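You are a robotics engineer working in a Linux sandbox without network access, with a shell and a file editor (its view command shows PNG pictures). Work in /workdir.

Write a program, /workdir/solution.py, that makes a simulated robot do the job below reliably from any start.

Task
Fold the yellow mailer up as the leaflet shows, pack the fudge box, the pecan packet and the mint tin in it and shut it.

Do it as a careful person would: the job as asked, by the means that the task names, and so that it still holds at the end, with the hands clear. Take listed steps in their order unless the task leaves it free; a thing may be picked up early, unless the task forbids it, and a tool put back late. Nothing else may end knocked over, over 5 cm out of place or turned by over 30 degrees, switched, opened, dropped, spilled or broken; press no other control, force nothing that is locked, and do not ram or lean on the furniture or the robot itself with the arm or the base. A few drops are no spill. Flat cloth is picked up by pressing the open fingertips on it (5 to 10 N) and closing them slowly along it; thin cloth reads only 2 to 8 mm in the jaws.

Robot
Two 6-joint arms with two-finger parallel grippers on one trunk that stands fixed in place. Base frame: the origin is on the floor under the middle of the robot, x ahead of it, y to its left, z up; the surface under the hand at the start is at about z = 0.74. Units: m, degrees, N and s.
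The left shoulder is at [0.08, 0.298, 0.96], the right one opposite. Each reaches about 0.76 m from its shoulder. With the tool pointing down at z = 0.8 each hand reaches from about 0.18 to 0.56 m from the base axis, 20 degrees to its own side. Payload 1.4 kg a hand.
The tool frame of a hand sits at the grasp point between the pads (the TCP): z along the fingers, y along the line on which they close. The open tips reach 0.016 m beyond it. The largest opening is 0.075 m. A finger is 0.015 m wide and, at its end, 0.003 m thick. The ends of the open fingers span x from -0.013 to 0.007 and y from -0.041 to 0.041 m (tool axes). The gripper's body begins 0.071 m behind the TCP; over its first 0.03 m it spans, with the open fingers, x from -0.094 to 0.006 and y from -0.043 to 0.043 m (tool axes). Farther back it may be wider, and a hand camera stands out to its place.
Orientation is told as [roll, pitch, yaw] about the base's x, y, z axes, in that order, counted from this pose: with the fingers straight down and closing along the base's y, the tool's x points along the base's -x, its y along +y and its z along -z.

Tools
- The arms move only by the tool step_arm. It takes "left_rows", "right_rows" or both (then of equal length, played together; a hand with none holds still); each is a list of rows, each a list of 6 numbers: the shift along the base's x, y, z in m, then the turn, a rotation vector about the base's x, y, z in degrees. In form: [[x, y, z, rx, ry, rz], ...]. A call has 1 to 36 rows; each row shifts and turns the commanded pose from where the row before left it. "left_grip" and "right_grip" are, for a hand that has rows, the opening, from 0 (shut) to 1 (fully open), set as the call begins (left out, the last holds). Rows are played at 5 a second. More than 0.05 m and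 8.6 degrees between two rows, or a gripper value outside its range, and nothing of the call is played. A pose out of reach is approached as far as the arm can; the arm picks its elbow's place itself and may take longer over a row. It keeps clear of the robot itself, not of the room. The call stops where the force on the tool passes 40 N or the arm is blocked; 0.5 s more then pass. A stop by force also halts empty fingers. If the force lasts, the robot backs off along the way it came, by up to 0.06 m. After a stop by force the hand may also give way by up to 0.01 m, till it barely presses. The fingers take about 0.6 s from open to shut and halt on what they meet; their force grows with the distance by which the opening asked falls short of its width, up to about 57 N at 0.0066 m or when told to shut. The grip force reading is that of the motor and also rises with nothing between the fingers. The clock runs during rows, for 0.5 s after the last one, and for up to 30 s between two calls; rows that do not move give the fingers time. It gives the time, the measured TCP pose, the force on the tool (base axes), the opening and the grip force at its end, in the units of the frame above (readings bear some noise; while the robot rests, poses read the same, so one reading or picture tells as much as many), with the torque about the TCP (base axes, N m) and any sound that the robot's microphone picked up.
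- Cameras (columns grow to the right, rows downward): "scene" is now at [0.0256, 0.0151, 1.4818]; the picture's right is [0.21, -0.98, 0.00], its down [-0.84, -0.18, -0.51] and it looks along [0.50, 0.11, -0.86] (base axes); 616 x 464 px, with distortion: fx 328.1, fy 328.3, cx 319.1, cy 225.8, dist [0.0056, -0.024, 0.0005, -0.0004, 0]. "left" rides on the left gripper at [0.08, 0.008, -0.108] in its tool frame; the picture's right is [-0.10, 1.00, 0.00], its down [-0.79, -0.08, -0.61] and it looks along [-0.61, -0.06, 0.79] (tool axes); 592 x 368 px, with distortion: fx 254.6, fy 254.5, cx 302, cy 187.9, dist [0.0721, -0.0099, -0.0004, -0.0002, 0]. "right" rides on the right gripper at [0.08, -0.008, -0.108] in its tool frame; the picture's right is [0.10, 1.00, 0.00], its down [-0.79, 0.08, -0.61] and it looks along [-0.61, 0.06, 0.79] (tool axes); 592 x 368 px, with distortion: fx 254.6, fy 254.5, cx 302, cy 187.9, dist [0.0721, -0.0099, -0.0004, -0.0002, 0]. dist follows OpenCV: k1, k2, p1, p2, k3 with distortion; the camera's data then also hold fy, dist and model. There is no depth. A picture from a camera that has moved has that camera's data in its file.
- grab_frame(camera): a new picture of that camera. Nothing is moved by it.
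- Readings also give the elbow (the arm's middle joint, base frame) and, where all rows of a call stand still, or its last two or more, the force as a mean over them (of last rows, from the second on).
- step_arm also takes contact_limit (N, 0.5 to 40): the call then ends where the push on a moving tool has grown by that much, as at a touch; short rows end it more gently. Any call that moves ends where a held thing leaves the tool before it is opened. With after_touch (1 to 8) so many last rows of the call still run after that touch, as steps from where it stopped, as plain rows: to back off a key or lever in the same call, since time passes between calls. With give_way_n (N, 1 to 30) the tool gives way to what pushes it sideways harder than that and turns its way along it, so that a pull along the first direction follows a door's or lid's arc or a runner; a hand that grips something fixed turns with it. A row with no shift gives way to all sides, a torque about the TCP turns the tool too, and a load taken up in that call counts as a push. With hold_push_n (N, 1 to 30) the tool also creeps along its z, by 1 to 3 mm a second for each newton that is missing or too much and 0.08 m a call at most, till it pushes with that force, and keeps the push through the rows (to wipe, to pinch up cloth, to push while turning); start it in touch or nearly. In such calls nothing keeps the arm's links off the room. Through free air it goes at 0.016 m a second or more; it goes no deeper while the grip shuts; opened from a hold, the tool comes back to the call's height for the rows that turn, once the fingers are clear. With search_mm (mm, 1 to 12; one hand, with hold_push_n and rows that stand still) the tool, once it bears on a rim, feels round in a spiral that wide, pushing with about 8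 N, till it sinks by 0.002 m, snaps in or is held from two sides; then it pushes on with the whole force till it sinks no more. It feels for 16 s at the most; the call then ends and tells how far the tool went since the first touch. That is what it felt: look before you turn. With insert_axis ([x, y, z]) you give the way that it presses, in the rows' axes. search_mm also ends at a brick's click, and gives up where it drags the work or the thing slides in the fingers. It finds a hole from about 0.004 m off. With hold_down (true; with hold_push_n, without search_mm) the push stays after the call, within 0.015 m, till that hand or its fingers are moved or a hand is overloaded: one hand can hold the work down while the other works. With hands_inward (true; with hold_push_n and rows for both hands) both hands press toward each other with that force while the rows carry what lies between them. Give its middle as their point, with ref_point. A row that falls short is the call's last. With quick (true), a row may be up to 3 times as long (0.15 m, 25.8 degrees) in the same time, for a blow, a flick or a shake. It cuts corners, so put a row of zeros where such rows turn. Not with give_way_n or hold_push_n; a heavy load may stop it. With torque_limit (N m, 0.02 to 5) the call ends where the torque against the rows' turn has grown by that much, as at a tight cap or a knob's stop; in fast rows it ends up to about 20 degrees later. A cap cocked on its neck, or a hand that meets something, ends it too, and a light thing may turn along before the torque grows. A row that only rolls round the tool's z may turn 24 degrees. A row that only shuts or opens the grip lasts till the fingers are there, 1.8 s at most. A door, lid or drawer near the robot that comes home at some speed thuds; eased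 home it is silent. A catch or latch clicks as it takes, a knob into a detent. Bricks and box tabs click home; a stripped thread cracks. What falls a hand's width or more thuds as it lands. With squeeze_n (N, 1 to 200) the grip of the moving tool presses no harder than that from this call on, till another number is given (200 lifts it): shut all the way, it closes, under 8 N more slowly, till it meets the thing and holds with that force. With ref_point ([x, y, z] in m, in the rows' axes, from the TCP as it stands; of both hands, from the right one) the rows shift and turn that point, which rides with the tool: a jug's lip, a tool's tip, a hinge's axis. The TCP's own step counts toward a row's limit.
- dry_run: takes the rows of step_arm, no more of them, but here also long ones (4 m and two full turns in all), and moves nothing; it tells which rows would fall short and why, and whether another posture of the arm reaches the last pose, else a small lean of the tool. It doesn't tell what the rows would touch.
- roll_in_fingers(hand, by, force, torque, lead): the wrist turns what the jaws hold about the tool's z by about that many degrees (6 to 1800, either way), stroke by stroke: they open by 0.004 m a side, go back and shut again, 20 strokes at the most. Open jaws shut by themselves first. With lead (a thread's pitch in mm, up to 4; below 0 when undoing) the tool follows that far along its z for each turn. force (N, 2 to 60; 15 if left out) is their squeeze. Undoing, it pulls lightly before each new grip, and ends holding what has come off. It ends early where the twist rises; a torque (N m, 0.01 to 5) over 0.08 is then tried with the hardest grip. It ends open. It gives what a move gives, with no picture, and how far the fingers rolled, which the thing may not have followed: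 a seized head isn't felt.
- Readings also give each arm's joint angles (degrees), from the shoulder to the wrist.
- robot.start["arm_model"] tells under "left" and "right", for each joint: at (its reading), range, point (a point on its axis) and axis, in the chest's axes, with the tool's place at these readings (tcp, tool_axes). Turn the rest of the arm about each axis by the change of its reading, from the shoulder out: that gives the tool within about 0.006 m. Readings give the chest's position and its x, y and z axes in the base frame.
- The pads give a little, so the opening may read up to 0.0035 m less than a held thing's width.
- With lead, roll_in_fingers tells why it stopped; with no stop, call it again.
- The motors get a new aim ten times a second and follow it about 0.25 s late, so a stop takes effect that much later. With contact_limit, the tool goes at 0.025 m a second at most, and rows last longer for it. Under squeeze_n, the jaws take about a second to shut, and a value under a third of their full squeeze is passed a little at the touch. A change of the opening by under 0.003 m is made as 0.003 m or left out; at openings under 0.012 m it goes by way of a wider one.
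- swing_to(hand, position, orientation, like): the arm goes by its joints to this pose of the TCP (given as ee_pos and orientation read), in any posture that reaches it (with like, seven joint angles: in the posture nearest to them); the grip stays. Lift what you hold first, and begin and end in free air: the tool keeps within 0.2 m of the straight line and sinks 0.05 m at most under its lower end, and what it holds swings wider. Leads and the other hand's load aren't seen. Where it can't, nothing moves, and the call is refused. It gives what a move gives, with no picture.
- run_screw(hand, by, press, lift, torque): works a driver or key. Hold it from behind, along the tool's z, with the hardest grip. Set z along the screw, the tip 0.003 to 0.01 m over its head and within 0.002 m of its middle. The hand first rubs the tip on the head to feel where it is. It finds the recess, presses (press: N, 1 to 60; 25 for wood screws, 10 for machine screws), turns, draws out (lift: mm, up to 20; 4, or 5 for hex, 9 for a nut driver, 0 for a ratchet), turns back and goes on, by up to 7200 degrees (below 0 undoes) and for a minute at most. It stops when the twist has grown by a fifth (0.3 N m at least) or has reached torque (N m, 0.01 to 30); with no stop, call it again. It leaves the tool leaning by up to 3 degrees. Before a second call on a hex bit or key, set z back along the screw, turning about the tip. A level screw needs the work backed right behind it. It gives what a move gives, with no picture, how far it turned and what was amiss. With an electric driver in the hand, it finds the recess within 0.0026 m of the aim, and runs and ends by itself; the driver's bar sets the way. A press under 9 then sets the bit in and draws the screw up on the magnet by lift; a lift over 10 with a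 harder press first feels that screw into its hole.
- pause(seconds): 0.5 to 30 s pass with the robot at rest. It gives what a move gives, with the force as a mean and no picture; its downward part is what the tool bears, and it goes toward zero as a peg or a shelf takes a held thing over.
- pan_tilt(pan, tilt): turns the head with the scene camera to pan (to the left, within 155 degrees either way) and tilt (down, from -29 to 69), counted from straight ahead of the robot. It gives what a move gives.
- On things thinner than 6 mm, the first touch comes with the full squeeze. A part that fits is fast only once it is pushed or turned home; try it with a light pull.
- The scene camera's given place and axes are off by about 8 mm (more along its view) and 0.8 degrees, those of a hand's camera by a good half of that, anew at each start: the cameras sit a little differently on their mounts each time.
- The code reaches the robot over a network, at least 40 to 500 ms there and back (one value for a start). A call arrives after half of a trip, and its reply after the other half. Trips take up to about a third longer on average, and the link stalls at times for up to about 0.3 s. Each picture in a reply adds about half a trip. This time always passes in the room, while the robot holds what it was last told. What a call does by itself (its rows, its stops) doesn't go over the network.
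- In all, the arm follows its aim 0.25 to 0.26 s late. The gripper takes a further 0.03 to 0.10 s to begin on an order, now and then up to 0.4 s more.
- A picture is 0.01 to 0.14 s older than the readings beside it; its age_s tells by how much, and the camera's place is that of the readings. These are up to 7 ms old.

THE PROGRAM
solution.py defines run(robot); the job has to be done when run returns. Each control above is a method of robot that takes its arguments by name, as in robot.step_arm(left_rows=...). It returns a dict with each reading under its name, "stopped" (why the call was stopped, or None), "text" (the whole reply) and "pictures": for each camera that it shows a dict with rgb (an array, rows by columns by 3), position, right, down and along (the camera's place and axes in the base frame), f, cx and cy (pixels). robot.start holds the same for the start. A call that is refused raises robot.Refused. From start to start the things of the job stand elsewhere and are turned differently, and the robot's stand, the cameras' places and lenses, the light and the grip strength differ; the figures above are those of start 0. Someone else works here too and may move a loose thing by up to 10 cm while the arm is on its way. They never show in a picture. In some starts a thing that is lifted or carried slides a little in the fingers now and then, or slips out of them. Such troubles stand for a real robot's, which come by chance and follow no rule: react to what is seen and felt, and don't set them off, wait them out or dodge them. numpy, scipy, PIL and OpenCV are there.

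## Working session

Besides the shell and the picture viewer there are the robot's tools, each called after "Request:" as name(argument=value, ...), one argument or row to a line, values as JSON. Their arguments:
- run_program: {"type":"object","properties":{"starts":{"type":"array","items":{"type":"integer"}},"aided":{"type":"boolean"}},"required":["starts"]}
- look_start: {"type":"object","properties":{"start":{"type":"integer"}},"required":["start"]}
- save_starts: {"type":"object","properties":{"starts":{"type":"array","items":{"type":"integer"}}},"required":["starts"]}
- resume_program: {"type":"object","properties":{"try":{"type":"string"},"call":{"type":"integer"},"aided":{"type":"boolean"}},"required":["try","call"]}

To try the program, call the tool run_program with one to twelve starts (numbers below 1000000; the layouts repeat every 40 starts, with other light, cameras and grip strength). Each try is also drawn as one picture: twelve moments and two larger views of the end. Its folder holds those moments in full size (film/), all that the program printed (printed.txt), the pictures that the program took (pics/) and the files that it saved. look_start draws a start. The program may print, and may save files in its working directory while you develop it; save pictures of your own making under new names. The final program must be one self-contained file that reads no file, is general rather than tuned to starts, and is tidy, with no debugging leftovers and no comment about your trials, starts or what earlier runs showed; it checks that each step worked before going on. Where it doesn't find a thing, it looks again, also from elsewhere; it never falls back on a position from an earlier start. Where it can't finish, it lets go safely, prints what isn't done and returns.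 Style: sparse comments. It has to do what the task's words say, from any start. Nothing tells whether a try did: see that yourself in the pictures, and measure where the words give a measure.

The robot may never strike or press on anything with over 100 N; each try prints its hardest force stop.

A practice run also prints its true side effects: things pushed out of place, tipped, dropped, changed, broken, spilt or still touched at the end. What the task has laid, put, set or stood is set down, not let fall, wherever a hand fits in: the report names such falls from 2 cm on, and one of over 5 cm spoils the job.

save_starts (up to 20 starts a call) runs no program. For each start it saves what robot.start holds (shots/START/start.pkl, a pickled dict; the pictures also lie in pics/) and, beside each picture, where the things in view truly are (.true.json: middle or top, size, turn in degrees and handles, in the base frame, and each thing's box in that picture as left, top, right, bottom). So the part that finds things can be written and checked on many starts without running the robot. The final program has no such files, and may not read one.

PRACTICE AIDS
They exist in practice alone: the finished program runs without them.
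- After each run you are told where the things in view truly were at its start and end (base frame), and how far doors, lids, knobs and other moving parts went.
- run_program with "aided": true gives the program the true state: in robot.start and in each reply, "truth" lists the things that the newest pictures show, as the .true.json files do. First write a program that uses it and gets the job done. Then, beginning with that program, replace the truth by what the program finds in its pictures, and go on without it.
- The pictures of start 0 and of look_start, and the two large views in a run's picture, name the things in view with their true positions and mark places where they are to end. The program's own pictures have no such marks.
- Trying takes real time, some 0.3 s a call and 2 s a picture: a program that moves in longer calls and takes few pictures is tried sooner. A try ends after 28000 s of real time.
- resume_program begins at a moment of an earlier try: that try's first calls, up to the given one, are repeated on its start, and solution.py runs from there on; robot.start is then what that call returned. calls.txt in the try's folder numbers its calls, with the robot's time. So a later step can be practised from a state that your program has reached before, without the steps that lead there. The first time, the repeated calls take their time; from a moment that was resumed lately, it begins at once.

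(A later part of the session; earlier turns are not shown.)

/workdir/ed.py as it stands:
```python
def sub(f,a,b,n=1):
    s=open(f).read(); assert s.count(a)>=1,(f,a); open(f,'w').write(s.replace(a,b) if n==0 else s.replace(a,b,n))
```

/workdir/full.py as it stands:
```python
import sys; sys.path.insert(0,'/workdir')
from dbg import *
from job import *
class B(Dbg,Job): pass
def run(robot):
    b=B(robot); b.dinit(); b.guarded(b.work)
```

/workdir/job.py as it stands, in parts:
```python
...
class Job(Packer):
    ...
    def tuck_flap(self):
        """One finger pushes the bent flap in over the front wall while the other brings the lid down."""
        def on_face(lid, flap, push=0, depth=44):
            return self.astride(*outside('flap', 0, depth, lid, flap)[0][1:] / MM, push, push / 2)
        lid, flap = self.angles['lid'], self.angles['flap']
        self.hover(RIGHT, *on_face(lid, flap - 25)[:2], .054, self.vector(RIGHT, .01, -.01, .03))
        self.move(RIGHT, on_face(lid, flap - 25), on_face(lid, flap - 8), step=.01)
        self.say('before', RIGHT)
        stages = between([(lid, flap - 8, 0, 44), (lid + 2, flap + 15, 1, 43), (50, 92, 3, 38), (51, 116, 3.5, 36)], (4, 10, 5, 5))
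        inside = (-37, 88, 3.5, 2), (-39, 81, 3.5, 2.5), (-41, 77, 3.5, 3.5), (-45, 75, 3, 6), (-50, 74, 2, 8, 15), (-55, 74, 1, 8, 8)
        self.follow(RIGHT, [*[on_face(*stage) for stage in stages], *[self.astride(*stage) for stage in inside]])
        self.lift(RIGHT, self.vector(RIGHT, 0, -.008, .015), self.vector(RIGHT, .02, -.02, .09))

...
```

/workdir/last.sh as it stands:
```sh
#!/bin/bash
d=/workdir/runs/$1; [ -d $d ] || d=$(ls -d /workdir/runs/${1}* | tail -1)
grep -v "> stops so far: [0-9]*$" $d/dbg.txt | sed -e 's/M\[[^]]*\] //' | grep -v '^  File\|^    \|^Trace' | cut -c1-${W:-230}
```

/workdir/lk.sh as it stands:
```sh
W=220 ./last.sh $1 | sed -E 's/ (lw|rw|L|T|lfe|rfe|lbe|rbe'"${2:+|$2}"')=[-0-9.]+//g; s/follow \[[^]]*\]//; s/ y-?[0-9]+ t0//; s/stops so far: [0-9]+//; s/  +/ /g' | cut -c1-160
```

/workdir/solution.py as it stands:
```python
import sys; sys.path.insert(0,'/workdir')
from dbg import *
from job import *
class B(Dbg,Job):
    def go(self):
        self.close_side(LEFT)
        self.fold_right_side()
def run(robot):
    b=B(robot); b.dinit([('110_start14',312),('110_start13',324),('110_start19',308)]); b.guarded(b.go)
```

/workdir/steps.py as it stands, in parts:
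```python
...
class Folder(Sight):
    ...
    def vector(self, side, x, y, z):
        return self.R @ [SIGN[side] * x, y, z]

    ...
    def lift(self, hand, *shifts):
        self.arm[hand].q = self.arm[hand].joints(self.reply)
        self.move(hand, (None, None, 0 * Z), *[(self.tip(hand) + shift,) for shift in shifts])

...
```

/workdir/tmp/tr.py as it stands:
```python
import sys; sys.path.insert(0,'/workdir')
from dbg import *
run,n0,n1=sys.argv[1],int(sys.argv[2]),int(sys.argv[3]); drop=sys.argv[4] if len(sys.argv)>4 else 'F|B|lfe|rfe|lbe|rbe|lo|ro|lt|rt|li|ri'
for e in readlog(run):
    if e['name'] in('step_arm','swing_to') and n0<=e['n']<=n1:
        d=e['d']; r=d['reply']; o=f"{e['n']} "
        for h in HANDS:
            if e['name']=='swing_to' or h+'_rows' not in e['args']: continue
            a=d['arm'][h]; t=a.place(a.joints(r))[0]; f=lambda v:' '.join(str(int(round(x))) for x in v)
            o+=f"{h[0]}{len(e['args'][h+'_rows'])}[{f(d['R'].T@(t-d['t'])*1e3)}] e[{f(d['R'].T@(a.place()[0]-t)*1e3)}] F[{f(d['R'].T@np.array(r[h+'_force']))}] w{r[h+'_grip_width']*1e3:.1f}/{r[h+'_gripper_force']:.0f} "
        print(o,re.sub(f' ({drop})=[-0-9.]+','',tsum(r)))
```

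```bash
cd /workdir && ./lk.sh 110_start24 | awk -F'[][<>]' '($2>=148 && $2<=166) || ($2>=566 && $2<=580)' | cut -c1-140; echo; ./lk.sh 110_start18 'F|B|lo|ro|lt|rt|li|ri' | awk -F'[][<>]' '($2>=519 && $2<=535)' | cut -c1-140; python3 tmp/tr.py 110_start24 572 572 | cut -c1-150 | head -30
```

```text
[148] see q0.98 err(0.1,-0.3,-0.2) moved 6/1 | 
[148] 267s STEP raise_wall front
[148] 267s lead [9. 3.21] [ 0.39 0.05 -145. ] left left back ear -18 1
[151] see q0.99 err(0.3,-0.3,-0.3) moved 0/-0 | 
[156] caught r[-117 80 7] e[7 2 -7] F[-1 1 9] w40.0/6 | 
 <157> stopped in row 7 (right hand): the force on the tool passed its limit at 40 N (the readings are from after the stop); the commanded p
[157] 285s TROUBLE raise_wall stopped in row 7 (right hand): the force on the tool passed its limit at 40 N (the readings are from after the
[163] see q0.98 err(0.1,-0.4,-0.8) moved 3/-1 | 
[163] 294s STEP raise_wall front
[163] 294s lead [9. 3.18] [ 0.39 0.05 -145. ] left left back ear -18 1
[166] see q0.99 err(0.4,-0.4,-0.8) moved 0/-0 | 
[566] down l[-22 -68 75] e[2 -3 0] F[-1 1 5] w0.0/44 | F=90 B=91 lo=89.6 lt=92.0 li=87.4 ro=89.6 rt=91.1 ri=88.3 
[569] see q0.96 err(0.6,-0.1,-0.6) moved 4/2 lw~88 rw~88 | 
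[569] wings | 
[569] 1034s STEP shut
 <572> stopped in row 8 (left hand): the force on the tool passed its limit at 40 N (the readings are from after the stop); the commanded po
[572] 1043s TROUBLE shut stopped in row 8 (left hand): the force on the tool passed its limit at 40 N (the readings are from after the stop)
[578] see q0.96 err(0.1,0.0,-0.8) moved 8/3 | 
[578] 1052s STEP shut

[519] r[19 -13 88] e[-11 5 11] F[0 -3 2] w54.2/1 | 
[520] r[19 -15 86] e[-11 2 13] F[-2 0 3] w54.4/2 | 
[521] r[19 -17 85] e[-13 -3 12] F[2 -2 4] w54.7/4 | 
[522] r[19 -22 80] e[-13 -6 14] F[1 1 2] w54.2/1 | 
 <523> right hand out of reach, approached as far as the arm can: row 3 (row 3: the arm would meet the other arm; short by 0.012 m and 2.0 d
[523] 1010s TROUBLE shut a move fell short tuck_flap>lift>move>play
[533] see q0.97 err(1.2,0.1,-0.5) moved 2/4 L~35 T~45 | 
[533] 1026s STEP shut
572 l8[31 90 15] e[5 -8 8] F[-1 -2 1] w0.0/0  M[0.443, -0.005, 0.741] y-89 t0 L=61 lw=88 rw=88 T=1 
```

```bash
cd /workdir && python3 - <<'E'
from ed import sub
sub('job.py','self.lift(RIGHT, self.vector(RIGHT, 0, -.008, .015), self.vector(RIGHT, .02, -.02, .09))','self.lift(RIGHT, self.vector(RIGHT, .008, -.008, .015), self.vector(RIGHT, .06, -.035, .085))')
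E
timeout 500 python3 fake.py 27 2>&1 | tail -3 | cut -c1-200; cp full.py solution.py
```

```text
[435] 780s END 07:23:01 07:23:08 | 

27 780s 435 park fudg [0.38 0.38]; park peca [0.54 0.36]; park mint [ 0.32 -0.38]; lead; lead; lead
```

Request:
run_program(
  starts=[15,16,27,28,29,30,31,32,33,34,35,39],
  aided=true,
)

```text
start 15: the program ran to its end; ended at 1014 s after 566 calls; force stops 0; side effects: none; picture: runs/115_start15/film.png
truly, at the start (base frame, m): yellow mailer middle [0.391, 0.081, 0.741], turned -109.0 degrees; fudge box middle [0.444, 0.404, 0.749], turned -116.0 degrees; yellow mailer inside top [0.395, 0.08, 0.743], turned -109.0 degrees; pecan packet middle [0.596, 0.313, 0.748], turned 91.0 degrees; mint tin middle [0.407, -0.189, 0.748], turned 35.0 degrees; yellow mailer right front ear middle [0.274, 0.001, 0.741], turned to -0.0 degrees (shut 90.0, open 0.0); yellow mailer right outer wall middle [0.351, -0.038, 0.741], turned to -0.0 degrees (shut 90.0, open 0.0); yellow mailer right wall top middle [0.339, -0.072, 0.741], turned to 0.0 degrees (shut 90.0, open 0.0); yellow mailer right inner wall middle [0.328, -0.106, 0.741], turned to 0.0 degrees (shut 90.0, open 0.0); yellow mailer front wall middle [0.309, 0.109, 0.741], turned to 0.0 degrees (shut 90.0, open 0.0); yellow mailer left front ear middle [0.347, 0.216, 0.741], turned to -0.0 degrees (shut 90.0, open 0.0); yellow mailer right back ear middle [0.435, -0.054, 0.741], turned to 0.0 degrees (shut 90.0, open 0.0); yellow mailer left outer wall middle [0.431, 0.201, 0.741], turned to -0.0 degrees (shut 90.0, open 0.0); yellow mailer left wall top middle [0.443, 0.235, 0.741], turned to 0.0 degrees (shut 90.0, open 0.0); yellow mailer left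 inner wall middle [0.454, 0.268, 0.741], turned to 0.0 degrees (shut 90.0, open 0.0); yellow mailer back wall middle [0.473, 0.053, 0.741], turned to -0.0 degrees (shut 90.0, open 0.0)
truly, at the end (base frame, m): yellow mailer middle [0.443, 0.01, 0.741], turned -84.0 degrees; pecan packet middle [0.444, 0.01, 0.769], turned 6.0 degrees
truly, parts that move: yellow mailer right front ear turns from 90 (shut) to 0 (open) degrees: -0 at the start, -4.9 to 147.4 on the way, 89.5 at the end; yellow mailer right outer wall turns from 90 (shut) to 0 (open) degrees: -0 at the start, -1.6 to 90.5 on the way, 89.6 at the end; yellow mailer right wall top turns from 90 (shut) to 0 (open) degrees: 0 at the start, -2.5 to 99 on the way, 92.8 at the end; yellow mailer right inner wall turns from 90 (shut) to 0 (open) degrees: 0 at the start, -0.1 to 106.8 on the way, 86.5 at the end; yellow mailer front wall turns from 90 (shut) to 0 (open) degrees: 0 at the start, 0 to 139.9 on the way, 89.3 at the end; yellow mailer left front ear turns from 90 (shut) to 0 (open) degrees: -0 at the start, -18 to 147.6 on the way, 89.5 at the end; yellow mailer right back ear turns from 90 (shut) to 0 (open) degrees: 0 at the start, -5 to 144.4 on the way, 89.5 at the end; yellow mailer left outer wall turns from 90 (shut) to 0 (open) degrees: -0 at the start, -0.3 to 90.4 on the way, 89.6 at the end
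DIGEST
[566] 1014s END 07:24:34 07:42:47 | M[0.443, 0.01, 0.741] y-84 t0

start 16: the program ran to its end; ended at 1024 s after 592 calls; force stops 0; side effects: none; picture: runs/115_start16/film.png
truly, at the start (base frame, m): yellow mailer middle [0.435, 0.135, 0.741], turned -106.0 degrees; fudge box middle [0.362, 0.515, 0.749], turned 42.0 degrees; yellow mailer inside top [0.439, 0.134, 0.743], turned -106.0 degrees; pecan packet middle [0.305, 0.357, 0.748], turned 73.0 degrees; mint tin middle [0.465, -0.201, 0.748], turned 70.0 degrees; yellow mailer right front ear middle [0.323, 0.049, 0.741], turned to -0.0 degrees (shut 90.0, open 0.0); yellow mailer right inner wall middle [0.382, -0.055, 0.741], turned to 0.0 degrees (shut 90.0, open 0.0); yellow mailer right wall top middle [0.392, -0.021, 0.741], turned to 0.0 degrees (shut 90.0, open 0.0); yellow mailer right outer wall middle [0.401, 0.014, 0.741], turned to -0.0 degrees (shut 90.0, open 0.0); yellow mailer left front ear middle [0.384, 0.268, 0.741], turned to -0.0 degrees (shut 90.0, open 0.0); yellow mailer front wall middle [0.352, 0.158, 0.741], turned to 0.0 degrees (shut 90.0, open 0.0); yellow mailer left inner wall middle [0.488, 0.325, 0.741], turned to 0.0 degrees (shut 90.0, open 0.0); yellow mailer left wall top middle [0.479, 0.291, 0.741], turned to 0.0 degrees (shut 90.0, open 0.0); yellow mailer left outer wall middle [0.469, 0.257, 0.741], turned to -0.0 degrees (shut 90.0, open 0.0); yellow mailer right back ear middle [0.487, 0.003, 0.741], turned to 0.0 degrees (shut 90.0, open 0.0); yellow mailer back wall middle [0.519, 0.112, 0.741], turned to -0.0 degrees (shut 90.0, open 0.0)
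truly, at the end (base frame, m): yellow mailer middle [0.451, 0.026, 0.741], turned -81.0 degrees; pecan packet middle [0.458, 0.026, 0.769], turned 8.0 degrees; mint tin middle [0.455, 0.033, 0.786], turned 9.0 degrees
truly, parts that move: yellow mailer right front ear turns from 90 (shut) to 0 (open) degrees: -0 at the start, -5.2 to 145.3 on the way, 89.5 at the end; yellow mailer right inner wall turns from 90 (shut) to 0 (open) degrees: 0 at the start, -0.1 to 112.2 on the way, 86.8 at the end; yellow mailer right wall top turns from 90 (shut) to 0 (open) degrees: 0 at the start, -3.7 to 99.2 on the way, 92.6 at the end; yellow mailer right outer wall turns from 90 (shut) to 0 (open) degrees: -0 at the start, -1.6 to 90.4 on the way, 89.6 at the end; yellow mailer left front ear turns from 90 (shut) to 0 (open) degrees: -0 at the start, -16.8 to 148.1 on the way, 89.5 at the end; yellow mailer front wall turns from 90 (shut) to 0 (open) degrees: 0 at the start, -0.5 to 140.2 on the way, 89.3 at the end; yellow mailer left inner wall turns from 90 (shut) to 0 (open) degrees: 0 at the start, 0 to 111.9 on the way, 87.5 at the end; yellow mailer left wall top turns from 90 (shut) to 0 (open) degrees: 0 at the start, -3.2 to 99 on the way, 91.9 at the end
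DIGEST
[98] 174s TROUBLE raise_wall a move fell short lead>let_go>release>move>play | M[0.41, -0.024, 0.742] y58 t0 rbe=63 
[402] 721s TROUBLE pack stopped in row 5 (left hand): the held thing left the tool; the commanded pose is now the measured one lay_in>play | M[0.452, 0.021, 0.741] y-88 t
[466] 808s TROUBLE pack stopped in row 6 (right hand): the held thing left the tool; the commanded pose is now the measured one lay_in>play | M[0.452, 0.021, 0.741] y-88 
[592] 1024s END 07:24:14 07:42:13 | M[0.451, 0.026, 0.741] y-81 t0

start 27: the program ran to its end; ended at 1078 s after 586 calls; force stops 0; side effects: none; picture: runs/115_start27/film.png
truly, at the start (base frame, m): yellow mailer middle [0.482, -0.096, 0.741], turned 91.0 degrees; fudge box middle [0.387, 0.159, 0.749], turned -87.0 degrees; yellow mailer inside top [0.478, -0.096, 0.743], turned 91.0 degrees; pecan packet middle [0.601, 0.139, 0.748], turned 174.0 degrees; mint tin middle [0.295, -0.337, 0.748], turned -126.0 degrees; yellow mailer lid middle [0.311, -0.099, 0.741], turned to -0.0 degrees (shut 90.0, open 0.0); yellow mailer left lid wing middle [0.312, -0.205, 0.741], turned to 0.0 degrees (shut 90.0, open 0.0); yellow mailer tuck flap middle [0.229, -0.1, 0.741], turned to -0.0 degrees (shut 90.0, open 0.0); yellow mailer back wall middle [0.395, -0.097, 0.741], turned to -0.0 degrees (shut 90.0, open 0.0); yellow mailer left back ear middle [0.399, -0.211, 0.741], turned to 0.0 degrees (shut 90.0, open 0.0); yellow mailer right lid wing middle [0.309, 0.007, 0.741], turned to 0.0 degrees (shut 90.0, open 0.0); yellow mailer right back ear middle [0.395, 0.017, 0.741], turned to 0.0 degrees (shut 90.0, open 0.0); yellow mailer left outer wall middle [0.484, -0.222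, 0.741], turned to -0.0 degrees (shut 90.0, open 0.0); yellow mailer left wall top middle [0.485, -0.258, 0.741], turned to 0.0 degrees (shut 90.0, open 0.0); yellow mailer left inner wall middle [0.486, -0.293, 0.741], turned to 0.0 degrees (shut 90.0, open 0.0); yellow mailer right outer wall middle [0.48, 0.03, 0.741], turned to -0.0 degrees (shut 90.0, open 0.0)
truly, at the end (base frame, m): yellow mailer middle [0.435, 0.01, 0.741], turned -81.0 degrees; pecan packet middle [0.439, 0.008, 0.769], turned -171.0 degrees
truly, parts that move: yellow mailer lid turns from 90 (shut) to 0 (open) degrees: -0 at the start, -2.1 to 91.5 on the way, 91.5 at the end; yellow mailer left lid wing turns from 90 (shut) to 0 (open) degrees: 0 at the start, 0 to 98.2 on the way, 89.1 at the end; yellow mailer tuck flap turns from 90 (shut) to 0 (open) degrees: -0 at the start, -0 to 119.1 on the way, 88.1 at the end; yellow mailer back wall turns from 90 (shut) to 0 (open) degrees: -0 at the start, -0.4 to 139.9 on the way, 91 at the end; yellow mailer left back ear turns from 90 (shut) to 0 (open) degrees: 0 at the start, -5.1 to 141.6 on the way, 89.5 at the end; yellow mailer right lid wing turns from 90 (shut) to 0 (open) degrees: 0 at the start, -18.8 to 95.9 on the way, 89.1 at the end; yellow mailer right back ear turns from 90 (shut) to 0 (open) degrees: 0 at the start, -4.6 to 143.4 on the way, 89.5 at the end; yellow mailer left outer wall turns from 90 (shut) to 0 (open) degrees: -0 at the start, -0.5 to 90.5 on the way, 89.6 at the end
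DIGEST
[66] 116s TROUBLE clear_table the pecan packet does not come down park | M[0.482, -0.096, 0.741] y91 t0 
[586] 1078s END 07:23:55 07:43:36 | M[0.435, 0.01, 0.741] y-81 t0

start 28: the program ran to its end; ended at 1128 s after 567 calls; force stops 0; side effects: none; picture: runs/115_start28/film.png
truly, at the start (base frame, m): yellow mailer middle [0.444, 0.045, 0.741], turned -99.0 degrees; fudge box middle [0.411, 0.362, 0.749], turned 95.0 degrees; yellow mailer inside top [0.448, 0.045, 0.743], turned -99.0 degrees; pecan packet middle [0.518, 0.404, 0.748], turned -178.0 degrees; mint tin middle [0.578, -0.207, 0.748], turned 43.0 degrees; yellow mailer left front ear middle [0.378, 0.171, 0.741], turned to -0.0 degrees (shut 90.0, open 0.0); yellow mailer left wall top middle [0.47, 0.205, 0.741], turned to 0.0 degrees (shut 90.0, open 0.0); yellow mailer left inner wall middle [0.476, 0.24, 0.741], turned to 0.0 degrees (shut 90.0, open 0.0); yellow mailer left outer wall middle [0.464, 0.17, 0.741], turned to -0.0 degrees (shut 90.0, open 0.0); yellow mailer front wall middle [0.359, 0.059, 0.741], turned to 0.0 degrees (shut 90.0, open 0.0); yellow mailer left back ear middle [0.546, 0.144, 0.741], turned to 0.0 degrees (shut 90.0, open 0.0); yellow mailer right inner wall middle [0.412, -0.149, 0.741], turned to 0.0 degrees (shut 90.0, open 0.0); yellow mailer right front ear middle [0.342, -0.053, 0.741], turned to -0.0 degrees (shut 90.0, open 0.0); yellow mailer back wall middle [0.53, 0.031, 0.741], turned to -0.0 degrees (shut 90.0, open 0.0); yellow mailer right wall top middle [0.418, -0.115, 0.741], turned to 0.0 degrees (shut 90.0, open 0.0); yellow mailer right outer wall middle [0.424, -0.079, 0.741], turned to -0.0 degrees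 (shut 90.0, open 0.0)
truly, at the end (base frame, m): yellow mailer middle [0.444, -0.003, 0.741], turned -89.0 degrees; pecan packet middle [0.443, -0.002, 0.769], turned -179.0 degrees
truly, parts that move: yellow mailer left front ear turns from 90 (shut) to 0 (open) degrees: -0 at the start, -5.8 to 146.5 on the way, 89.5 at the end; yellow mailer left wall top turns from 90 (shut) to 0 (open) degrees: 0 at the start, -3.7 to 99.2 on the way, 92.1 at the end; yellow mailer left inner wall turns from 90 (shut) to 0 (open) degrees: 0 at the start, 0 to 109.7 on the way, 87.3 at the end; yellow mailer left outer wall turns from 90 (shut) to 0 (open) degrees: -0 at the start, -2.2 to 90.5 on the way, 89.6 at the end; yellow mailer front wall turns from 90 (shut) to 0 (open) degrees: 0 at the start, 0 to 140.8 on the way, 89.3 at the end; yellow mailer left back ear turns from 90 (shut) to 0 (open) degrees: 0 at the start, -5.1 to 144.6 on the way, 89.5 at the end; yellow mailer right inner wall turns from 90 (shut) to 0 (open) degrees: 0 at the start, -0.1 to 110.8 on the way, 86.5 at the end; yellow mailer right front ear turns from 90 (shut) to 0 (open) degrees: -0 at the start, -8 to 148.3 on the way, 89.5 at the end
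DIGEST
[198] see q0.95 err(0.9,-6.9,1.7) 
[567] 1128s END 07:24:35 07:44:13 | M[0.444, -0.003, 0.741] y-89 t0

start 29: the program ran to its end; ended at 863 s after 475 calls; force stops 0; side effects: none; picture: runs/115_start29/film.png
truly, at the start (base frame, m): yellow mailer middle [0.292, -0.153, 0.741], turned -73.0 degrees; fudge box middle [0.522, 0.062, 0.749], turned 159.0 degrees; yellow mailer inside top [0.296, -0.152, 0.743], turned -73.0 degrees; pecan packet middle [0.362, 0.129, 0.748], turned -68.0 degrees; mint tin middle [0.512, -0.316, 0.748], turned 28.0 degrees; yellow mailer left wall top middle [0.244, 0.001, 0.741], turned to 0.0 degrees (shut 90.0, open 0.0); yellow mailer right outer wall middle [0.33, -0.274, 0.741], turned to -0.0 degrees (shut 90.0, open 0.0); yellow mailer left inner wall middle [0.234, 0.035, 0.741], turned to 0.0 degrees (shut 90.0, open 0.0); yellow mailer left outer wall middle [0.255, -0.033, 0.741], turned to -0.0 degrees (shut 90.0, open 0.0); yellow mailer right wall top middle [0.341, -0.308, 0.741], turned to 0.0 degrees (shut 90.0, open 0.0); yellow mailer right front ear middle [0.245, -0.287, 0.741], turned to -0.0 degrees (shut 90.0, open 0.0); yellow mailer left back ear middle [0.34, -0.019, 0.741], turned to 0.0 degrees (shut 90.0, open 0.0); yellow mailer right inner wall middle [0.351, -0.342, 0.741], turned to 0.0 degrees (shut 90.0, open 0.0); yellow mailer right back ear middle [0.408, -0.237, 0.741], turned to 0.0 degrees (shut 90.0, open 0.0); yellow mailer front wall middle [0.21, -0.179, 0.741], turned to 0.0 degrees (shut 90.0, open 0.0); yellow mailer left front ear middle [0.177, -0.07, 0.741], turned to -0.0 degrees (shut 90.0, open 0.0)
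truly, at the end (base frame, m): yellow mailer middle [0.315, 0.051, 0.742], turned -57.0 degrees; fudge box middle [0.524, 0.357, 0.749], turned 161.0 degrees; yellow mailer inside top [0.319, 0.053, 0.743], turned -57.0 degrees; pecan packet middle [0.367, 0.381, 0.748], turned -20.0 degrees; mint tin middle [0.511, -0.369, 0.748], turned 19.0 degrees; yellow mailer left inner wall middle [0.207, 0.216, 0.742], turned to -0.0 degrees (shut 90.0, open 0.0); yellow mailer left wall top middle [0.227, 0.186, 0.742], turned to 0.0 degrees (shut 90.0, open 0.0); yellow mailer left lid wing middle [0.401, 0.233, 0.742], turned to 1.1 degrees (shut 90.0, open 0.0); yellow mailer left back ear middle [0.324, 0.193, 0.742], turned to 1.1 degrees (shut 90.0, open 0.0); yellow mailer left outer wall middle [0.246, 0.156, 0.742], turned to 0.1 degrees (shut 90.0, open 0.0); yellow mailer left front ear middle [0.201, 0.112, 0.771], turned to 1.5 degrees (shut 90.0, open 0.0); yellow mailer right front ear middle [0.325, -0.079, 0.771], turned to -1.0 degrees (shut 90.0, open 0.0)
truly, parts that move: yellow mailer left wall top turns from 90 (shut) to 0 (open) degrees: 0 at the start, 0 to 0.1 on the way, 0 at the end; yellow mailer right outer wall turns from 90 (shut) to 0 (open) degrees: -0 at the start, -1.6 to 0.4 on the way, 0 at the end; yellow mailer left inner wall turns from 90 (shut) to 0 (open) degrees: 0 at the start, -0.1 to 0 on the way, -0 at the end; yellow mailer left outer wall turns from 90 (shut) to 0 (open) degrees: -0 at the start, -0 to 8.2 on the way, 0.1 at the end; yellow mailer right wall top turns from 90 (shut) to 0 (open) degrees: 0 at the start, 0 to 0 on the way, -0 at the end; yellow mailer right front ear turns from 90 (shut) to 0 (open) degrees: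 -0 at the start, -5.2 to 0.4 on the way, -1 at the end; yellow mailer left back ear turns from 90 (shut) to 0 (open) degrees: 0 at the start, 0 to 7.5 on the way, 1.1 at the end; yellow mailer right inner wall turns from 90 (shut) to 0 (open) degrees: 0 at the start, -0.1 to 0 on the way, -0.1 at the end
DIGEST
[247] 464s TROUBLE raise_wall the mailer could not be turned  | M[0.306, 0.051, 0.742] y-65 t0 F=72 lfe=2 rfe=-1 lbe=1 lw=1 
[304] 565s TROUBLE raise_wall the mailer could not be turned  | M[0.31, 0.053, 0.742] y-63 t0 F=72 lfe=2 rfe=-1 lbe=1 lw=1 
[361] 665s TROUBLE raise_wall the mailer could not be turned  | M[0.314, 0.055, 0.742] y-61 t0 F=72 lfe=2 lbe=1 lw=1 
[418] 765s TROUBLE raise_wall the mailer could not be turned  | M[0.312, 0.051, 0.742] y-59 t0 F=73 lfe=2 rfe=-1 lbe=1 lw=1 
[475] 862s TROUBLE raise_wall the mailer could not be turned  | M[0.315, 0.051, 0.742] y-57 t0 F=73 lfe=2 rfe=-1 lbe=1 lw=1 
[475] FAILED Trouble('the mailer could not be turned')
[475] 862s END 07:24:15 07:36:45 | M[0.315, 0.051, 0.742] y-57 t0 F=73 lfe=2 rfe=-1 lbe=1 lw=1

start 30: the program ran to its end; ended at 1083 s after 566 calls; force stops 0; side effects: none; picture: runs/115_start30/film.png
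truly, at the start (base frame, m): yellow mailer middle [0.373, -0.152, 0.741], turned -63.0 degrees; fudge box middle [0.453, 0.153, 0.749], turned 12.0 degrees; yellow mailer inside top [0.376, -0.15, 0.743], turned -63.0 degrees; pecan packet middle [0.256, 0.243, 0.748], turned -105.0 degrees; mint tin middle [0.351, -0.372, 0.748], turned -11.0 degrees; yellow mailer front wall middle [0.296, -0.192, 0.741], turned to 0.0 degrees (shut 90.0, open 0.0); yellow mailer left inner wall middle [0.282, 0.023, 0.741], turned to 0.0 degrees (shut 90.0, open 0.0); yellow mailer left wall top middle [0.299, -0.008, 0.741], turned to 0.0 degrees (shut 90.0, open 0.0); yellow mailer right front ear middle [0.349, -0.292, 0.741], turned to -0.0 degrees (shut 90.0, open 0.0); yellow mailer right outer wall middle [0.431, -0.264, 0.741], turned to -0.0 degrees (shut 90.0, open 0.0); yellow mailer left back ear middle [0.396, -0.012, 0.741], turned to 0.0 degrees (shut 90.0, open 0.0); yellow mailer left outer wall middle [0.315, -0.04, 0.741], turned to -0.0 degrees (shut 90.0, open 0.0); yellow mailer back wall middle [0.45, -0.113, 0.741], turned to -0.0 degrees (shut 90.0, open 0.0); yellow mailer left front ear middle [0.245, -0.09, 0.741], turned to -0.0 degrees (shut 90.0, open 0.0); yellow mailer right wall top middle [0.447, -0.296, 0.741], turned to 0.0 degrees (shut 90.0, open 0.0); yellow mailer right back ear middle [0.501, -0.214, 0.741], turned to 0.0 degrees (shut 90.0, open 0.0)
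truly, at the end (base frame, m): yellow mailer middle [0.442, 0.004, 0.741], turned -85.0 degrees; pecan packet middle [0.452, 0.0, 0.769], turned -175.0 degrees; mint tin middle [0.443, 0.006, 0.786], turned 5.0 degrees
truly, parts that move: yellow mailer front wall turns from 90 (shut) to 0 (open) degrees: 0 at the start, -2 to 140.6 on the way, 89.3 at the end; yellow mailer left inner wall turns from 90 (shut) to 0 (open) degrees: 0 at the start, 0 to 110.7 on the way, 86.8 at the end; yellow mailer left wall top turns from 90 (shut) to 0 (open) degrees: 0 at the start, -2.9 to 97.8 on the way, 92.5 at the end; yellow mailer right front ear turns from 90 (shut) to 0 (open) degrees: -0 at the start, -5.5 to 151.1 on the way, 89.5 at the end; yellow mailer right outer wall turns from 90 (shut) to 0 (open) degrees: -0 at the start, -2.2 to 90.4 on the way, 89.6 at the end; yellow mailer left back ear turns from 90 (shut) to 0 (open) degrees: 0 at the start, -4.8 to 144.6 on the way, 90 at the end; yellow mailer left outer wall turns from 90 (shut) to 0 (open) degrees: -0 at the start, -0.2 to 90.4 on the way, 89.6 at the end; yellow mailer back wall turns from 90 (shut) to 0 (open) degrees: -0 at the start, -0.3 to 139.7 on the way, 91 at the end
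DIGEST
[566] 1083s END 07:23:57 07:43:46 | M[0.442, 0.004, 0.741] y-85 t0

start 31: the program ran to its end; ended at 1069 s after 538 calls; force stops 1, the hardest at 41 N; side effects: none; picture: runs/115_start31/film.png
truly, at the start (base frame, m): yellow mailer middle [0.411, -0.088, 0.741], turned -34.0 degrees; fudge box middle [0.389, 0.365, 0.749], turned -44.0 degrees; yellow mailer inside top [0.413, -0.085, 0.743], turned -34.0 degrees; pecan packet middle [0.529, 0.25, 0.748], turned 66.0 degrees; mint tin middle [0.291, -0.432, 0.748], turned 22.0 degrees; yellow mailer left back ear middle [0.363, 0.046, 0.741], turned to 0.0 degrees (shut 90.0, open 0.0); yellow mailer left lid wing middle [0.418, 0.113, 0.741], turned to 0.0 degrees (shut 90.0, open 0.0); yellow mailer front wall middle [0.363, -0.16, 0.741], turned to 0.0 degrees (shut 90.0, open 0.0); yellow mailer left front ear middle [0.269, -0.096, 0.741], turned to -0.0 degrees (shut 90.0, open 0.0); yellow mailer left inner wall middle [0.247, 0.021, 0.741], turned to 0.0 degrees (shut 90.0, open 0.0); yellow mailer left wall top middle [0.276, 0.002, 0.741], turned to -0.0 degrees (shut 90.0, open 0.0); yellow mailer left outer wall middle [0.306, -0.018, 0.741], turned to -0.0 degrees (shut 90.0, open 0.0); yellow mailer right front ear middle [0.458, -0.222, 0.741], turned to -0.0 degrees (shut 90.0, open 0.0); yellow mailer back wall middle [0.459, -0.016, 0.741], turned to -0.0 degrees (shut 90.0, open 0.0); yellow mailer lid middle [0.506, 0.054, 0.741], turned to -0.0 degrees (shut 90.0, open 0.0); yellow mailer right outer wall middle [0.515, -0.159, 0.741], turned to -0.0 degrees (shut 90.0, open 0.0)
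truly, at the end (base frame, m): yellow mailer middle [0.457, -0.004, 0.741], turned -86.0 degrees; pecan packet middle [0.462, -0.009, 0.769], turned 3.0 degrees
truly, parts that move: yellow mailer left back ear turns from 90 (shut) to 0 (open) degrees: 0 at the start, -5.6 to 144.3 on the way, 89.5 at the end; yellow mailer left lid wing turns from 90 (shut) to 0 (open) degrees: 0 at the start, -16.5 to 102.1 on the way, 89.1 at the end; yellow mailer front wall turns from 90 (shut) to 0 (open) degrees: 0 at the start, -0.1 to 140.6 on the way, 89.3 at the end; yellow mailer left front ear turns from 90 (shut) to 0 (open) degrees: -0 at the start, -5.6 to 148 on the way, 89.5 at the end; yellow mailer left inner wall turns from 90 (shut) to 0 (open) degrees: 0 at the start, -0.1 to 109.7 on the way, 87.8 at the end; yellow mailer left wall top turns from 90 (shut) to 0 (open) degrees: -0 at the start, -2.9 to 99 on the way, 91.6 at the end; yellow mailer left outer wall turns from 90 (shut) to 0 (open) degrees: -0 at the start, -2.2 to 90.4 on the way, 89.6 at the end; yellow mailer right front ear turns from 90 (shut) to 0 (open) degrees: -0 at the start, -15.9 to 147.1 on the way, 89.5 at the end
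DIGEST
[538] 1068s END 07:23:56 07:43:35 | M[0.457, -0.004, 0.741] y-86 t0

start 32: the program ran to its end; ended at 1126 s after 584 calls; force stops 0; side effects: none; picture: runs/115_start32/film.png
truly, at the start (base frame, m): yellow mailer middle [0.394, -0.039, 0.741], turned 177.0 degrees; fudge box middle [0.26, 0.371, 0.749], turned -93.0 degrees; yellow mailer inside top [0.394, -0.043, 0.743], turned 177.0 degrees; pecan packet middle [0.261, 0.215, 0.748], turned -78.0 degrees; mint tin middle [0.225, -0.301, 0.748], turned 100.0 degrees; yellow mailer right back ear middle [0.276, -0.117, 0.741], turned to 0.0 degrees (shut 90.0, open 0.0); yellow mailer back wall middle [0.389, -0.125, 0.741], turned to -0.0 degrees (shut 90.0, open 0.0); yellow mailer right lid wing middle [0.279, -0.204, 0.741], turned to 0.0 degrees (shut 90.0, open 0.0); yellow mailer right outer wall middle [0.268, -0.032, 0.741], turned to -0.0 degrees (shut 90.0, open 0.0); yellow mailer lid middle [0.385, -0.21, 0.741], turned to -0.0 degrees (shut 90.0, open 0.0); yellow mailer right wall top middle [0.232, -0.03, 0.741], turned to 0.0 degrees (shut 90.0, open 0.0); yellow mailer right inner wall middle [0.197, -0.028, 0.741], turned to 0.0 degrees (shut 90.0, open 0.0); yellow mailer right front ear middle [0.285, 0.053, 0.741], turned to -0.0 degrees (shut 90.0, open 0.0); yellow mailer tuck flap middle [0.38, -0.291, 0.741], turned to -0.0 degrees (shut 90.0, open 0.0); yellow mailer front wall middle [0.399, 0.047, 0.741], turned to 0.0 degrees (shut 90.0, open 0.0); yellow mailer left back ear middle [0.503, -0.13, 0.741], turned to 0.0 degrees (shut 90.0, open 0.0)
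truly, at the end (base frame, m): yellow mailer middle [0.437, 0.0, 0.741], turned -86.0 degrees; pecan packet middle [0.438, -0.004, 0.769], turned 3.0 degrees
truly, parts that move: yellow mailer right back ear turns from 90 (shut) to 0 (open) degrees: 0 at the start, -9.5 to 145.1 on the way, 89.5 at the end; yellow mailer back wall turns from 90 (shut) to 0 (open) degrees: -0 at the start, -0.7 to 140 on the way, 91 at the end; yellow mailer right lid wing turns from 90 (shut) to 0 (open) degrees: 0 at the start, -1.8 to 94.4 on the way, 89.1 at the end; yellow mailer right outer wall turns from 90 (shut) to 0 (open) degrees: -0 at the start, -1.1 to 90.4 on the way, 89.6 at the end; yellow mailer lid turns from 90 (shut) to 0 (open) degrees: -0 at the start, -1.6 to 91.5 on the way, 91.5 at the end; yellow mailer right wall top turns from 90 (shut) to 0 (open) degrees: 0 at the start, -2.3 to 99.2 on the way, 92.1 at the end; yellow mailer right inner wall turns from 90 (shut) to 0 (open) degrees: 0 at the start, -0.1 to 109 on the way, 87.3 at the end; yellow mailer right front ear turns from 90 (shut) to 0 (open) degrees: -0 at the start, -8 to 147.9 on the way, 89.5 at the end
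DIGEST
[117] 227s TROUBLE raise_wall the edge of the front was not caught lead>take>span | M[0.399, -0.04, 0.742] y178 t0 F=6 
[179] see q0.97 err(3.9,-5.8,1.9) 
[437] 853s TROUBLE pack the pecan packet is not where it was lay_in>pick | M[0.446, -0.004, 0.741] y-91 t0 F=89 B=90 lo=89.6 lt=92.7 li=86.6 rw=-1 
[584] 1126s END 07:23:57 07:43:54 | M[0.437, 0.0, 0.741] y-86 t0

start 33: the program ran to its end; ended at 388 s after 193 calls; force stops 0; side effects: none; picture: runs/115_start33/film.png
truly, at the start (base frame, m): yellow mailer middle [0.292, 0.032, 0.741], turned -122.0 degrees; fudge box middle [0.314, 0.322, 0.749], turned 136.0 degrees; yellow mailer inside top [0.296, 0.03, 0.743], turned -122.0 degrees; pecan packet middle [0.525, 0.138, 0.748], turned -129.0 degrees; mint tin middle [0.336, -0.319, 0.748], turned 43.0 degrees; yellow mailer right back ear middle [0.304, -0.11, 0.741], turned to 0.0 degrees (shut 90.0, open 0.0); yellow mailer left wall top middle [0.378, 0.169, 0.741], turned to 0.0 degrees (shut 90.0, open 0.0); yellow mailer left inner wall middle [0.396, 0.199, 0.741], turned to 0.0 degrees (shut 90.0, open 0.0); yellow mailer left outer wall middle [0.359, 0.139, 0.741], turned to -0.0 degrees (shut 90.0, open 0.0); yellow mailer left front ear middle [0.28, 0.174, 0.741], turned to -0.0 degrees (shut 90.0, open 0.0); yellow mailer right lid wing middle [0.382, -0.149, 0.741], turned to 0.0 degrees (shut 90.0, open 0.0); yellow mailer right outer wall middle [0.226, -0.075, 0.741], turned to -0.0 degrees (shut 90.0, open 0.0); yellow mailer right wall top middle [0.207, -0.105, 0.741], turned to 0.0 degrees (shut 90.0, open 0.0); yellow mailer back wall middle [0.366, -0.014, 0.741], turned to -0.0 degrees (shut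 90.0, open 0.0); yellow mailer right inner wall middle [0.188, -0.135, 0.741], turned to 0.0 degrees (shut 90.0, open 0.0); yellow mailer left back ear middle [0.425, 0.084, 0.741], turned to 0.0 degrees (shut 90.0, open 0.0)
truly, at the end (base frame, m): yellow mailer middle [0.318, -0.048, 0.742], turned -84.0 degrees; fudge box middle [0.302, 0.402, 0.749], turned 127.0 degrees; yellow mailer inside top [0.322, -0.048, 0.743], turned -84.0 degrees; pecan packet middle [0.516, 0.36, 0.748], turned -44.0 degrees; mint tin middle [0.343, -0.386, 0.748], turned 43.0 degrees; yellow mailer right inner wall middle [0.339, -0.244, 0.742], turned to -0.0 degrees (shut 90.0, open 0.0); yellow mailer right front ear middle [0.267, -0.168, 0.771], turned to -3.3 degrees (shut 90.0, open 0.0); yellow mailer right wall top middle [0.335, -0.209, 0.742], turned to 0.0 degrees (shut 90.0, open 0.0); yellow mailer right outer wall middle [0.332, -0.174, 0.742], turned to 0.3 degrees (shut 90.0, open 0.0); yellow mailer left inner wall middle [0.297, 0.148, 0.742], turned to 0.0 degrees (shut 90.0, open 0.0); yellow mailer right back ear middle [0.415, -0.152, 0.742], turned to 1.3 degrees (shut 90.0, open 0.0); yellow mailer left wall top middle [0.301, 0.113, 0.742], turned to 0.0 degrees (shut 90.0, open 0.0)
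truly, parts that move: yellow mailer right back ear turns from 90 (shut) to 0 (open) degrees: 0 at the start, 0 to 6.4 on the way, 1.3 at the end; yellow mailer left wall top turns from 90 (shut) to 0 (open) degrees: 0 at the start, 0 to 0 on the way, 0 at the end; yellow mailer left inner wall turns from 90 (shut) to 0 (open) degrees: 0 at the start, 0 to 0 on the way, 0 at the end; yellow mailer left outer wall turns from 90 (shut) to 0 (open) degrees: -0 at the start, -2.2 to 0.5 on the way, 0.3 at the end; yellow mailer left front ear turns from 90 (shut) to 0 (open) degrees: -0 at the start, -5.6 to 0.1 on the way, -1.1 at the end; yellow mailer right lid wing turns from 90 (shut) to 0 (open) degrees: 0 at the start, 0 to 3.3 on the way, 1.3 at the end; yellow mailer right outer wall turns from 90 (shut) to 0 (open) degrees: -0 at the start, -0 to 7 on the way, 0.3 at the end; yellow mailer right wall top turns from 90 (shut) to 0 (open) degrees: 0 at the start, -0.1 to 0 on the way, 0 at the end
DIGEST
[173] see q0.46 err(13.9,15.6,-60.1) 
[185] 381s TROUBLE raise_wall no flap of the mailer is within reach lead | M[0.318, -0.048, 0.742] y-84 t0 F=74 rfe=-3 rbe=1 
[187] 382s TROUBLE raise_wall no flap of the mailer is within reach lead | M[0.318, -0.048, 0.742] y-84 t0 F=74 rfe=-3 rbe=1 
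[189] 384s TROUBLE raise_wall no flap of the mailer is within reach lead | M[0.318, -0.048, 0.742] y-84 t0 F=74 rfe=-3 rbe=1 
[191] 386s TROUBLE raise_wall no flap of the mailer is within reach lead | M[0.318, -0.048, 0.742] y-84 t0 F=74 rfe=-3 rbe=1 
[193] 388s TROUBLE raise_wall no flap of the mailer is within reach lead | M[0.318, -0.048, 0.742] y-84 t0 F=74 rfe=-3 rbe=1 
[193] FAILED Trouble('no flap of the mailer is within reach')
[193] 388s END 07:24:15 07:29:25 | M[0.318, -0.048, 0.742] y-84 t0 F=74 rfe=-3 rbe=1

start 34: the program ran to its end; ended at 966 s after 527 calls; force stops 0; side effects: none; picture: runs/115_start34/film.png
truly, at the start (base frame, m): yellow mailer middle [0.385, -0.069, 0.741], turned -119.0 degrees; fudge box middle [0.289, 0.291, 0.749], turned 147.0 degrees; yellow mailer inside top [0.388, -0.071, 0.743], turned -119.0 degrees; pecan packet middle [0.575, 0.189, 0.748], turned 48.0 degrees; mint tin middle [0.362, -0.341, 0.748], turned 41.0 degrees; yellow mailer right front ear middle [0.255, -0.127, 0.741], turned to -0.0 degrees (shut 90.0, open 0.0); yellow mailer right outer wall middle [0.324, -0.179, 0.741], turned to -0.0 degrees (shut 90.0, open 0.0); yellow mailer front wall middle [0.31, -0.027, 0.741], turned to 0.0 degrees (shut 90.0, open 0.0); yellow mailer right wall top middle [0.306, -0.211, 0.741], turned to 0.0 degrees (shut 90.0, open 0.0); yellow mailer right inner wall middle [0.289, -0.242, 0.741], turned to 0.0 degrees (shut 90.0, open 0.0); yellow mailer right back ear middle [0.404, -0.21, 0.741], turned to 0.0 degrees (shut 90.0, open 0.0); yellow mailer back wall middle [0.461, -0.111, 0.741], turned to -0.0 degrees (shut 90.0, open 0.0); yellow mailer left front ear middle [0.366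, 0.071, 0.741], turned to -0.0 degrees (shut 90.0, open 0.0); yellow mailer left outer wall middle [0.446, 0.041, 0.741], turned to -0.0 degrees (shut 90.0, open 0.0); yellow mailer left wall top middle [0.464, 0.072, 0.741], turned to 0.0 degrees (shut 90.0, open 0.0); yellow mailer right lid wing middle [0.483, -0.245, 0.741], turned to 0.0 degrees (shut 90.0, open 0.0)
truly, at the end (base frame, m): yellow mailer middle [0.446, -0.01, 0.741], turned -90.0 degrees; pecan packet middle [0.452, -0.013, 0.769], turned 1.0 degrees
truly, parts that move: yellow mailer right front ear turns from 90 (shut) to 0 (open) degrees: -0 at the start, -7.3 to 147.8 on the way, 89.5 at the end; yellow mailer right outer wall turns from 90 (shut) to 0 (open) degrees: -0 at the start, -3.6 to 90.5 on the way, 89.6 at the end; yellow mailer front wall turns from 90 (shut) to 0 (open) degrees: 0 at the start, 0 to 140.6 on the way, 89.3 at the end; yellow mailer right wall top turns from 90 (shut) to 0 (open) degrees: 0 at the start, -4 to 99.3 on the way, 92.8 at the end; yellow mailer right inner wall turns from 90 (shut) to 0 (open) degrees: 0 at the start, 0 to 107.9 on the way, 86.4 at the end; yellow mailer right back ear turns from 90 (shut) to 0 (open) degrees: 0 at the start, -14.3 to 144 on the way, 89.5 at the end; yellow mailer back wall turns from 90 (shut) to 0 (open) degrees: -0 at the start, -0.1 to 140.2 on the way, 91 at the end; yellow mailer left front ear turns from 90 (shut) to 0 (open) degrees: -0 at the start, -5.6 to 153.1 on the way, 89.5 at the end
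DIGEST
[527] 966s END 07:24:30 07:41:39 | M[0.446, -0.01, 0.741] y-90 t0

start 35: the program ran to its end; ended at 1113 s after 558 calls; force stops 0; side effects: none; picture: runs/115_start35/film.png
truly, at the start (base frame, m): yellow mailer middle [0.41, 0.08, 0.741], turned -88.0 degrees; fudge box middle [0.642, 0.264, 0.749], turned -66.0 degrees; yellow mailer inside top [0.414, 0.08, 0.743], turned -88.0 degrees; pecan packet middle [0.545, 0.286, 0.748], turned -91.0 degrees; mint tin middle [0.579, -0.119, 0.748], turned 179.0 degrees; yellow mailer right front ear middle [0.33, -0.038, 0.741], turned to -0.0 degrees (shut 90.0, open 0.0); yellow mailer front wall middle [0.324, 0.076, 0.741], turned to 0.0 degrees (shut 90.0, open 0.0); yellow mailer right outer wall middle [0.415, -0.046, 0.741], turned to -0.0 degrees (shut 90.0, open 0.0); yellow mailer right wall top middle [0.417, -0.082, 0.741], turned to 0.0 degrees (shut 90.0, open 0.0); yellow mailer right inner wall middle [0.418, -0.117, 0.741], turned to 0.0 degrees (shut 90.0, open 0.0); yellow mailer left front ear middle [0.32, 0.19, 0.741], turned to -0.0 degrees (shut 90.0, open 0.0); yellow mailer left wall top middle [0.403, 0.241, 0.741], turned to 0.0 degrees (shut 90.0, open 0.0); yellow mailer left inner wall middle [0.402, 0.277, 0.741], turned to 0.0 degrees (shut 90.0, open 0.0); yellow mailer left outer wall middle [0.405, 0.206, 0.741], turned to -0.0 degrees (shut 90.0, open 0.0); yellow mailer right back ear middle [0.5, -0.03, 0.741], turned to 0.0 degrees (shut 90.0, open 0.0); yellow mailer back wall middle [0.497, 0.083, 0.741], turned to -0.0 degrees (shut 90.0, open 0.0)
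truly, at the end (base frame, m): yellow mailer middle [0.441, -0.006, 0.741], turned -85.0 degrees; pecan packet middle [0.439, -0.008, 0.769], turned -176.0 degrees
truly, parts that move: yellow mailer right front ear turns from 90 (shut) to 0 (open) degrees: -0 at the start, -5.6 to 152.6 on the way, 89.5 at the end; yellow mailer front wall turns from 90 (shut) to 0 (open) degrees: 0 at the start, 0 to 140.6 on the way, 89.3 at the end; yellow mailer right outer wall turns from 90 (shut) to 0 (open) degrees: -0 at the start, -2.2 to 90.5 on the way, 89.6 at the end; yellow mailer right wall top turns from 90 (shut) to 0 (open) degrees: 0 at the start, -3.7 to 99.1 on the way, 92.7 at the end; yellow mailer right inner wall turns from 90 (shut) to 0 (open) degrees: 0 at the start, 0 to 107.4 on the way, 86.6 at the end; yellow mailer left front ear turns from 90 (shut) to 0 (open) degrees: -0 at the start, -19.1 to 151.5 on the way, 89.5 at the end; yellow mailer left wall top turns from 90 (shut) to 0 (open) degrees: 0 at the start, -2.3 to 99 on the way, 91.9 at the end; yellow mailer left inner wall turns from 90 (shut) to 0 (open) degrees: 0 at the start, -0.1 to 106.3 on the way, 87.4 at the end
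DIGEST
[389] 795s TROUBLE pack the fudge box is not where it was lay_in>pick | M[0.451, -0.008, 0.741] y-91 t0 F=89 lo=89.6 lt=92.1 li=87.3 lw=-5 
[558] 1113s END 07:24:11 07:43:37 | M[0.441, -0.006, 0.741] y-85 t0

start 39: the program ran to its end; ended at 227 s after 114 calls; force stops 0; side effects: none; picture: runs/115_start39/film.png
truly, at the start (base frame, m): yellow mailer middle [0.47, 0.007, 0.741], turned 86.0 degrees; fudge box middle [0.301, 0.305, 0.749], turned 177.0 degrees; yellow mailer inside top [0.466, 0.008, 0.743], turned 86.0 degrees; pecan packet middle [0.19, 0.206, 0.748], turned 65.0 degrees; mint tin middle [0.257, -0.201, 0.748], turned 100.0 degrees; yellow mailer right back ear middle [0.393, 0.126, 0.741], turned to 0.0 degrees (shut 90.0, open 0.0); yellow mailer right lid wing middle [0.306, 0.124, 0.741], turned to 0.0 degrees (shut 90.0, open 0.0); yellow mailer right wall top middle [0.481, 0.169, 0.741], turned to 0.0 degrees (shut 90.0, open 0.0); yellow mailer right inner wall middle [0.483, 0.204, 0.741], turned to 0.0 degrees (shut 90.0, open 0.0); yellow mailer right outer wall middle [0.478, 0.133, 0.741], turned to -0.0 degrees (shut 90.0, open 0.0); yellow mailer left lid wing middle [0.292, -0.087, 0.741], turned to 0.0 degrees (shut 90.0, open 0.0); yellow mailer lid middle [0.299, 0.019, 0.741], turned to -0.0 degrees (shut 90.0, open 0.0); yellow mailer back wall middle [0.384, 0.013, 0.741], turned to -0.0 degrees (shut 90.0, open 0.0); yellow mailer tuck flap middle [0.218, 0.024, 0.741], turned to -0.0 degrees (shut 90.0, open 0.0); yellow mailer left back ear middle [0.378, -0.101, 0.741], turned to 0.0 degrees (shut 90.0, open 0.0); yellow mailer right front ear middle [0.562, 0.115, 0.741], turned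 to -0.0 degrees (shut 90.0, open 0.0)
truly, at the end (base frame, m): yellow mailer middle [0.47, 0.007, 0.741], turned 86.0 degrees; fudge box middle [0.301, 0.305, 0.749], turned 177.0 degrees; yellow mailer inside top [0.466, 0.008, 0.743], turned 86.0 degrees; pecan packet middle [0.19, 0.206, 0.748], turned 65.0 degrees; mint tin middle [0.257, -0.201, 0.748], turned 100.0 degrees; yellow mailer right lid wing middle [0.306, 0.124, 0.741], turned to 0.0 degrees (shut 90.0, open 0.0); yellow mailer right inner wall middle [0.483, 0.204, 0.741], turned to 0.0 degrees (shut 90.0, open 0.0); yellow mailer left inner wall middle [0.457, -0.189, 0.741], turned to 0.0 degrees (shut 90.0, open 0.0); yellow mailer right back ear middle [0.393, 0.126, 0.741], turned to 0.0 degrees (shut 90.0, open 0.0)
truly, parts that move: yellow mailer right back ear turns from 90 (shut) to 0 (open) degrees: 0 at the start, 0 to 0 on the way, 0 at the end; yellow mailer right lid wing turns from 90 (shut) to 0 (open) degrees: 0 at the start, 0 to 0 on the way, 0 at the end; yellow mailer right wall top turns from 90 (shut) to 0 (open) degrees: 0 at the start, 0 to 0 on the way, 0 at the end; yellow mailer right inner wall turns from 90 (shut) to 0 (open) degrees: 0 at the start, 0 to 0 on the way, 0 at the end; yellow mailer right outer wall turns from 90 (shut) to 0 (open) degrees: -0 at the start, -0 to -0 on the way, -0 at the end; yellow mailer left lid wing turns from 90 (shut) to 0 (open) degrees: 0 at the start, 0 to 0 on the way, 0 at the end; yellow mailer lid turns from 90 (shut) to 0 (open) degrees: -0 at the start, -0 to -0 on the way, -0 at the end; yellow mailer back wall turns from 90 (shut) to 0 (open) degrees: -0 at the start, -0 to -0 on the way, -0 at the end
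DIGEST
[50] 101s TROUBLE clear_table the pecan packet is not in sight spot | M[0.47, 0.007, 0.741] y86 t0 
[66] 133s TROUBLE clear_table the pecan packet is not in sight spot | M[0.47, 0.007, 0.741] y86 t0 
[82] 164s TROUBLE clear_table the pecan packet is not in sight spot | M[0.47, 0.007, 0.741] y86 t0 
[98] 195s TROUBLE clear_table the pecan packet is not in sight spot | M[0.47, 0.007, 0.741] y86 t0 
[114] 227s TROUBLE clear_table the pecan packet is not in sight spot | M[0.47, 0.007, 0.741] y86 t0 
[114] FAILED Trouble('the pecan packet is not in sight')
[114] 227s END 07:24:35 07:27:18 | M[0.47, 0.007, 0.741] y86 t0
```

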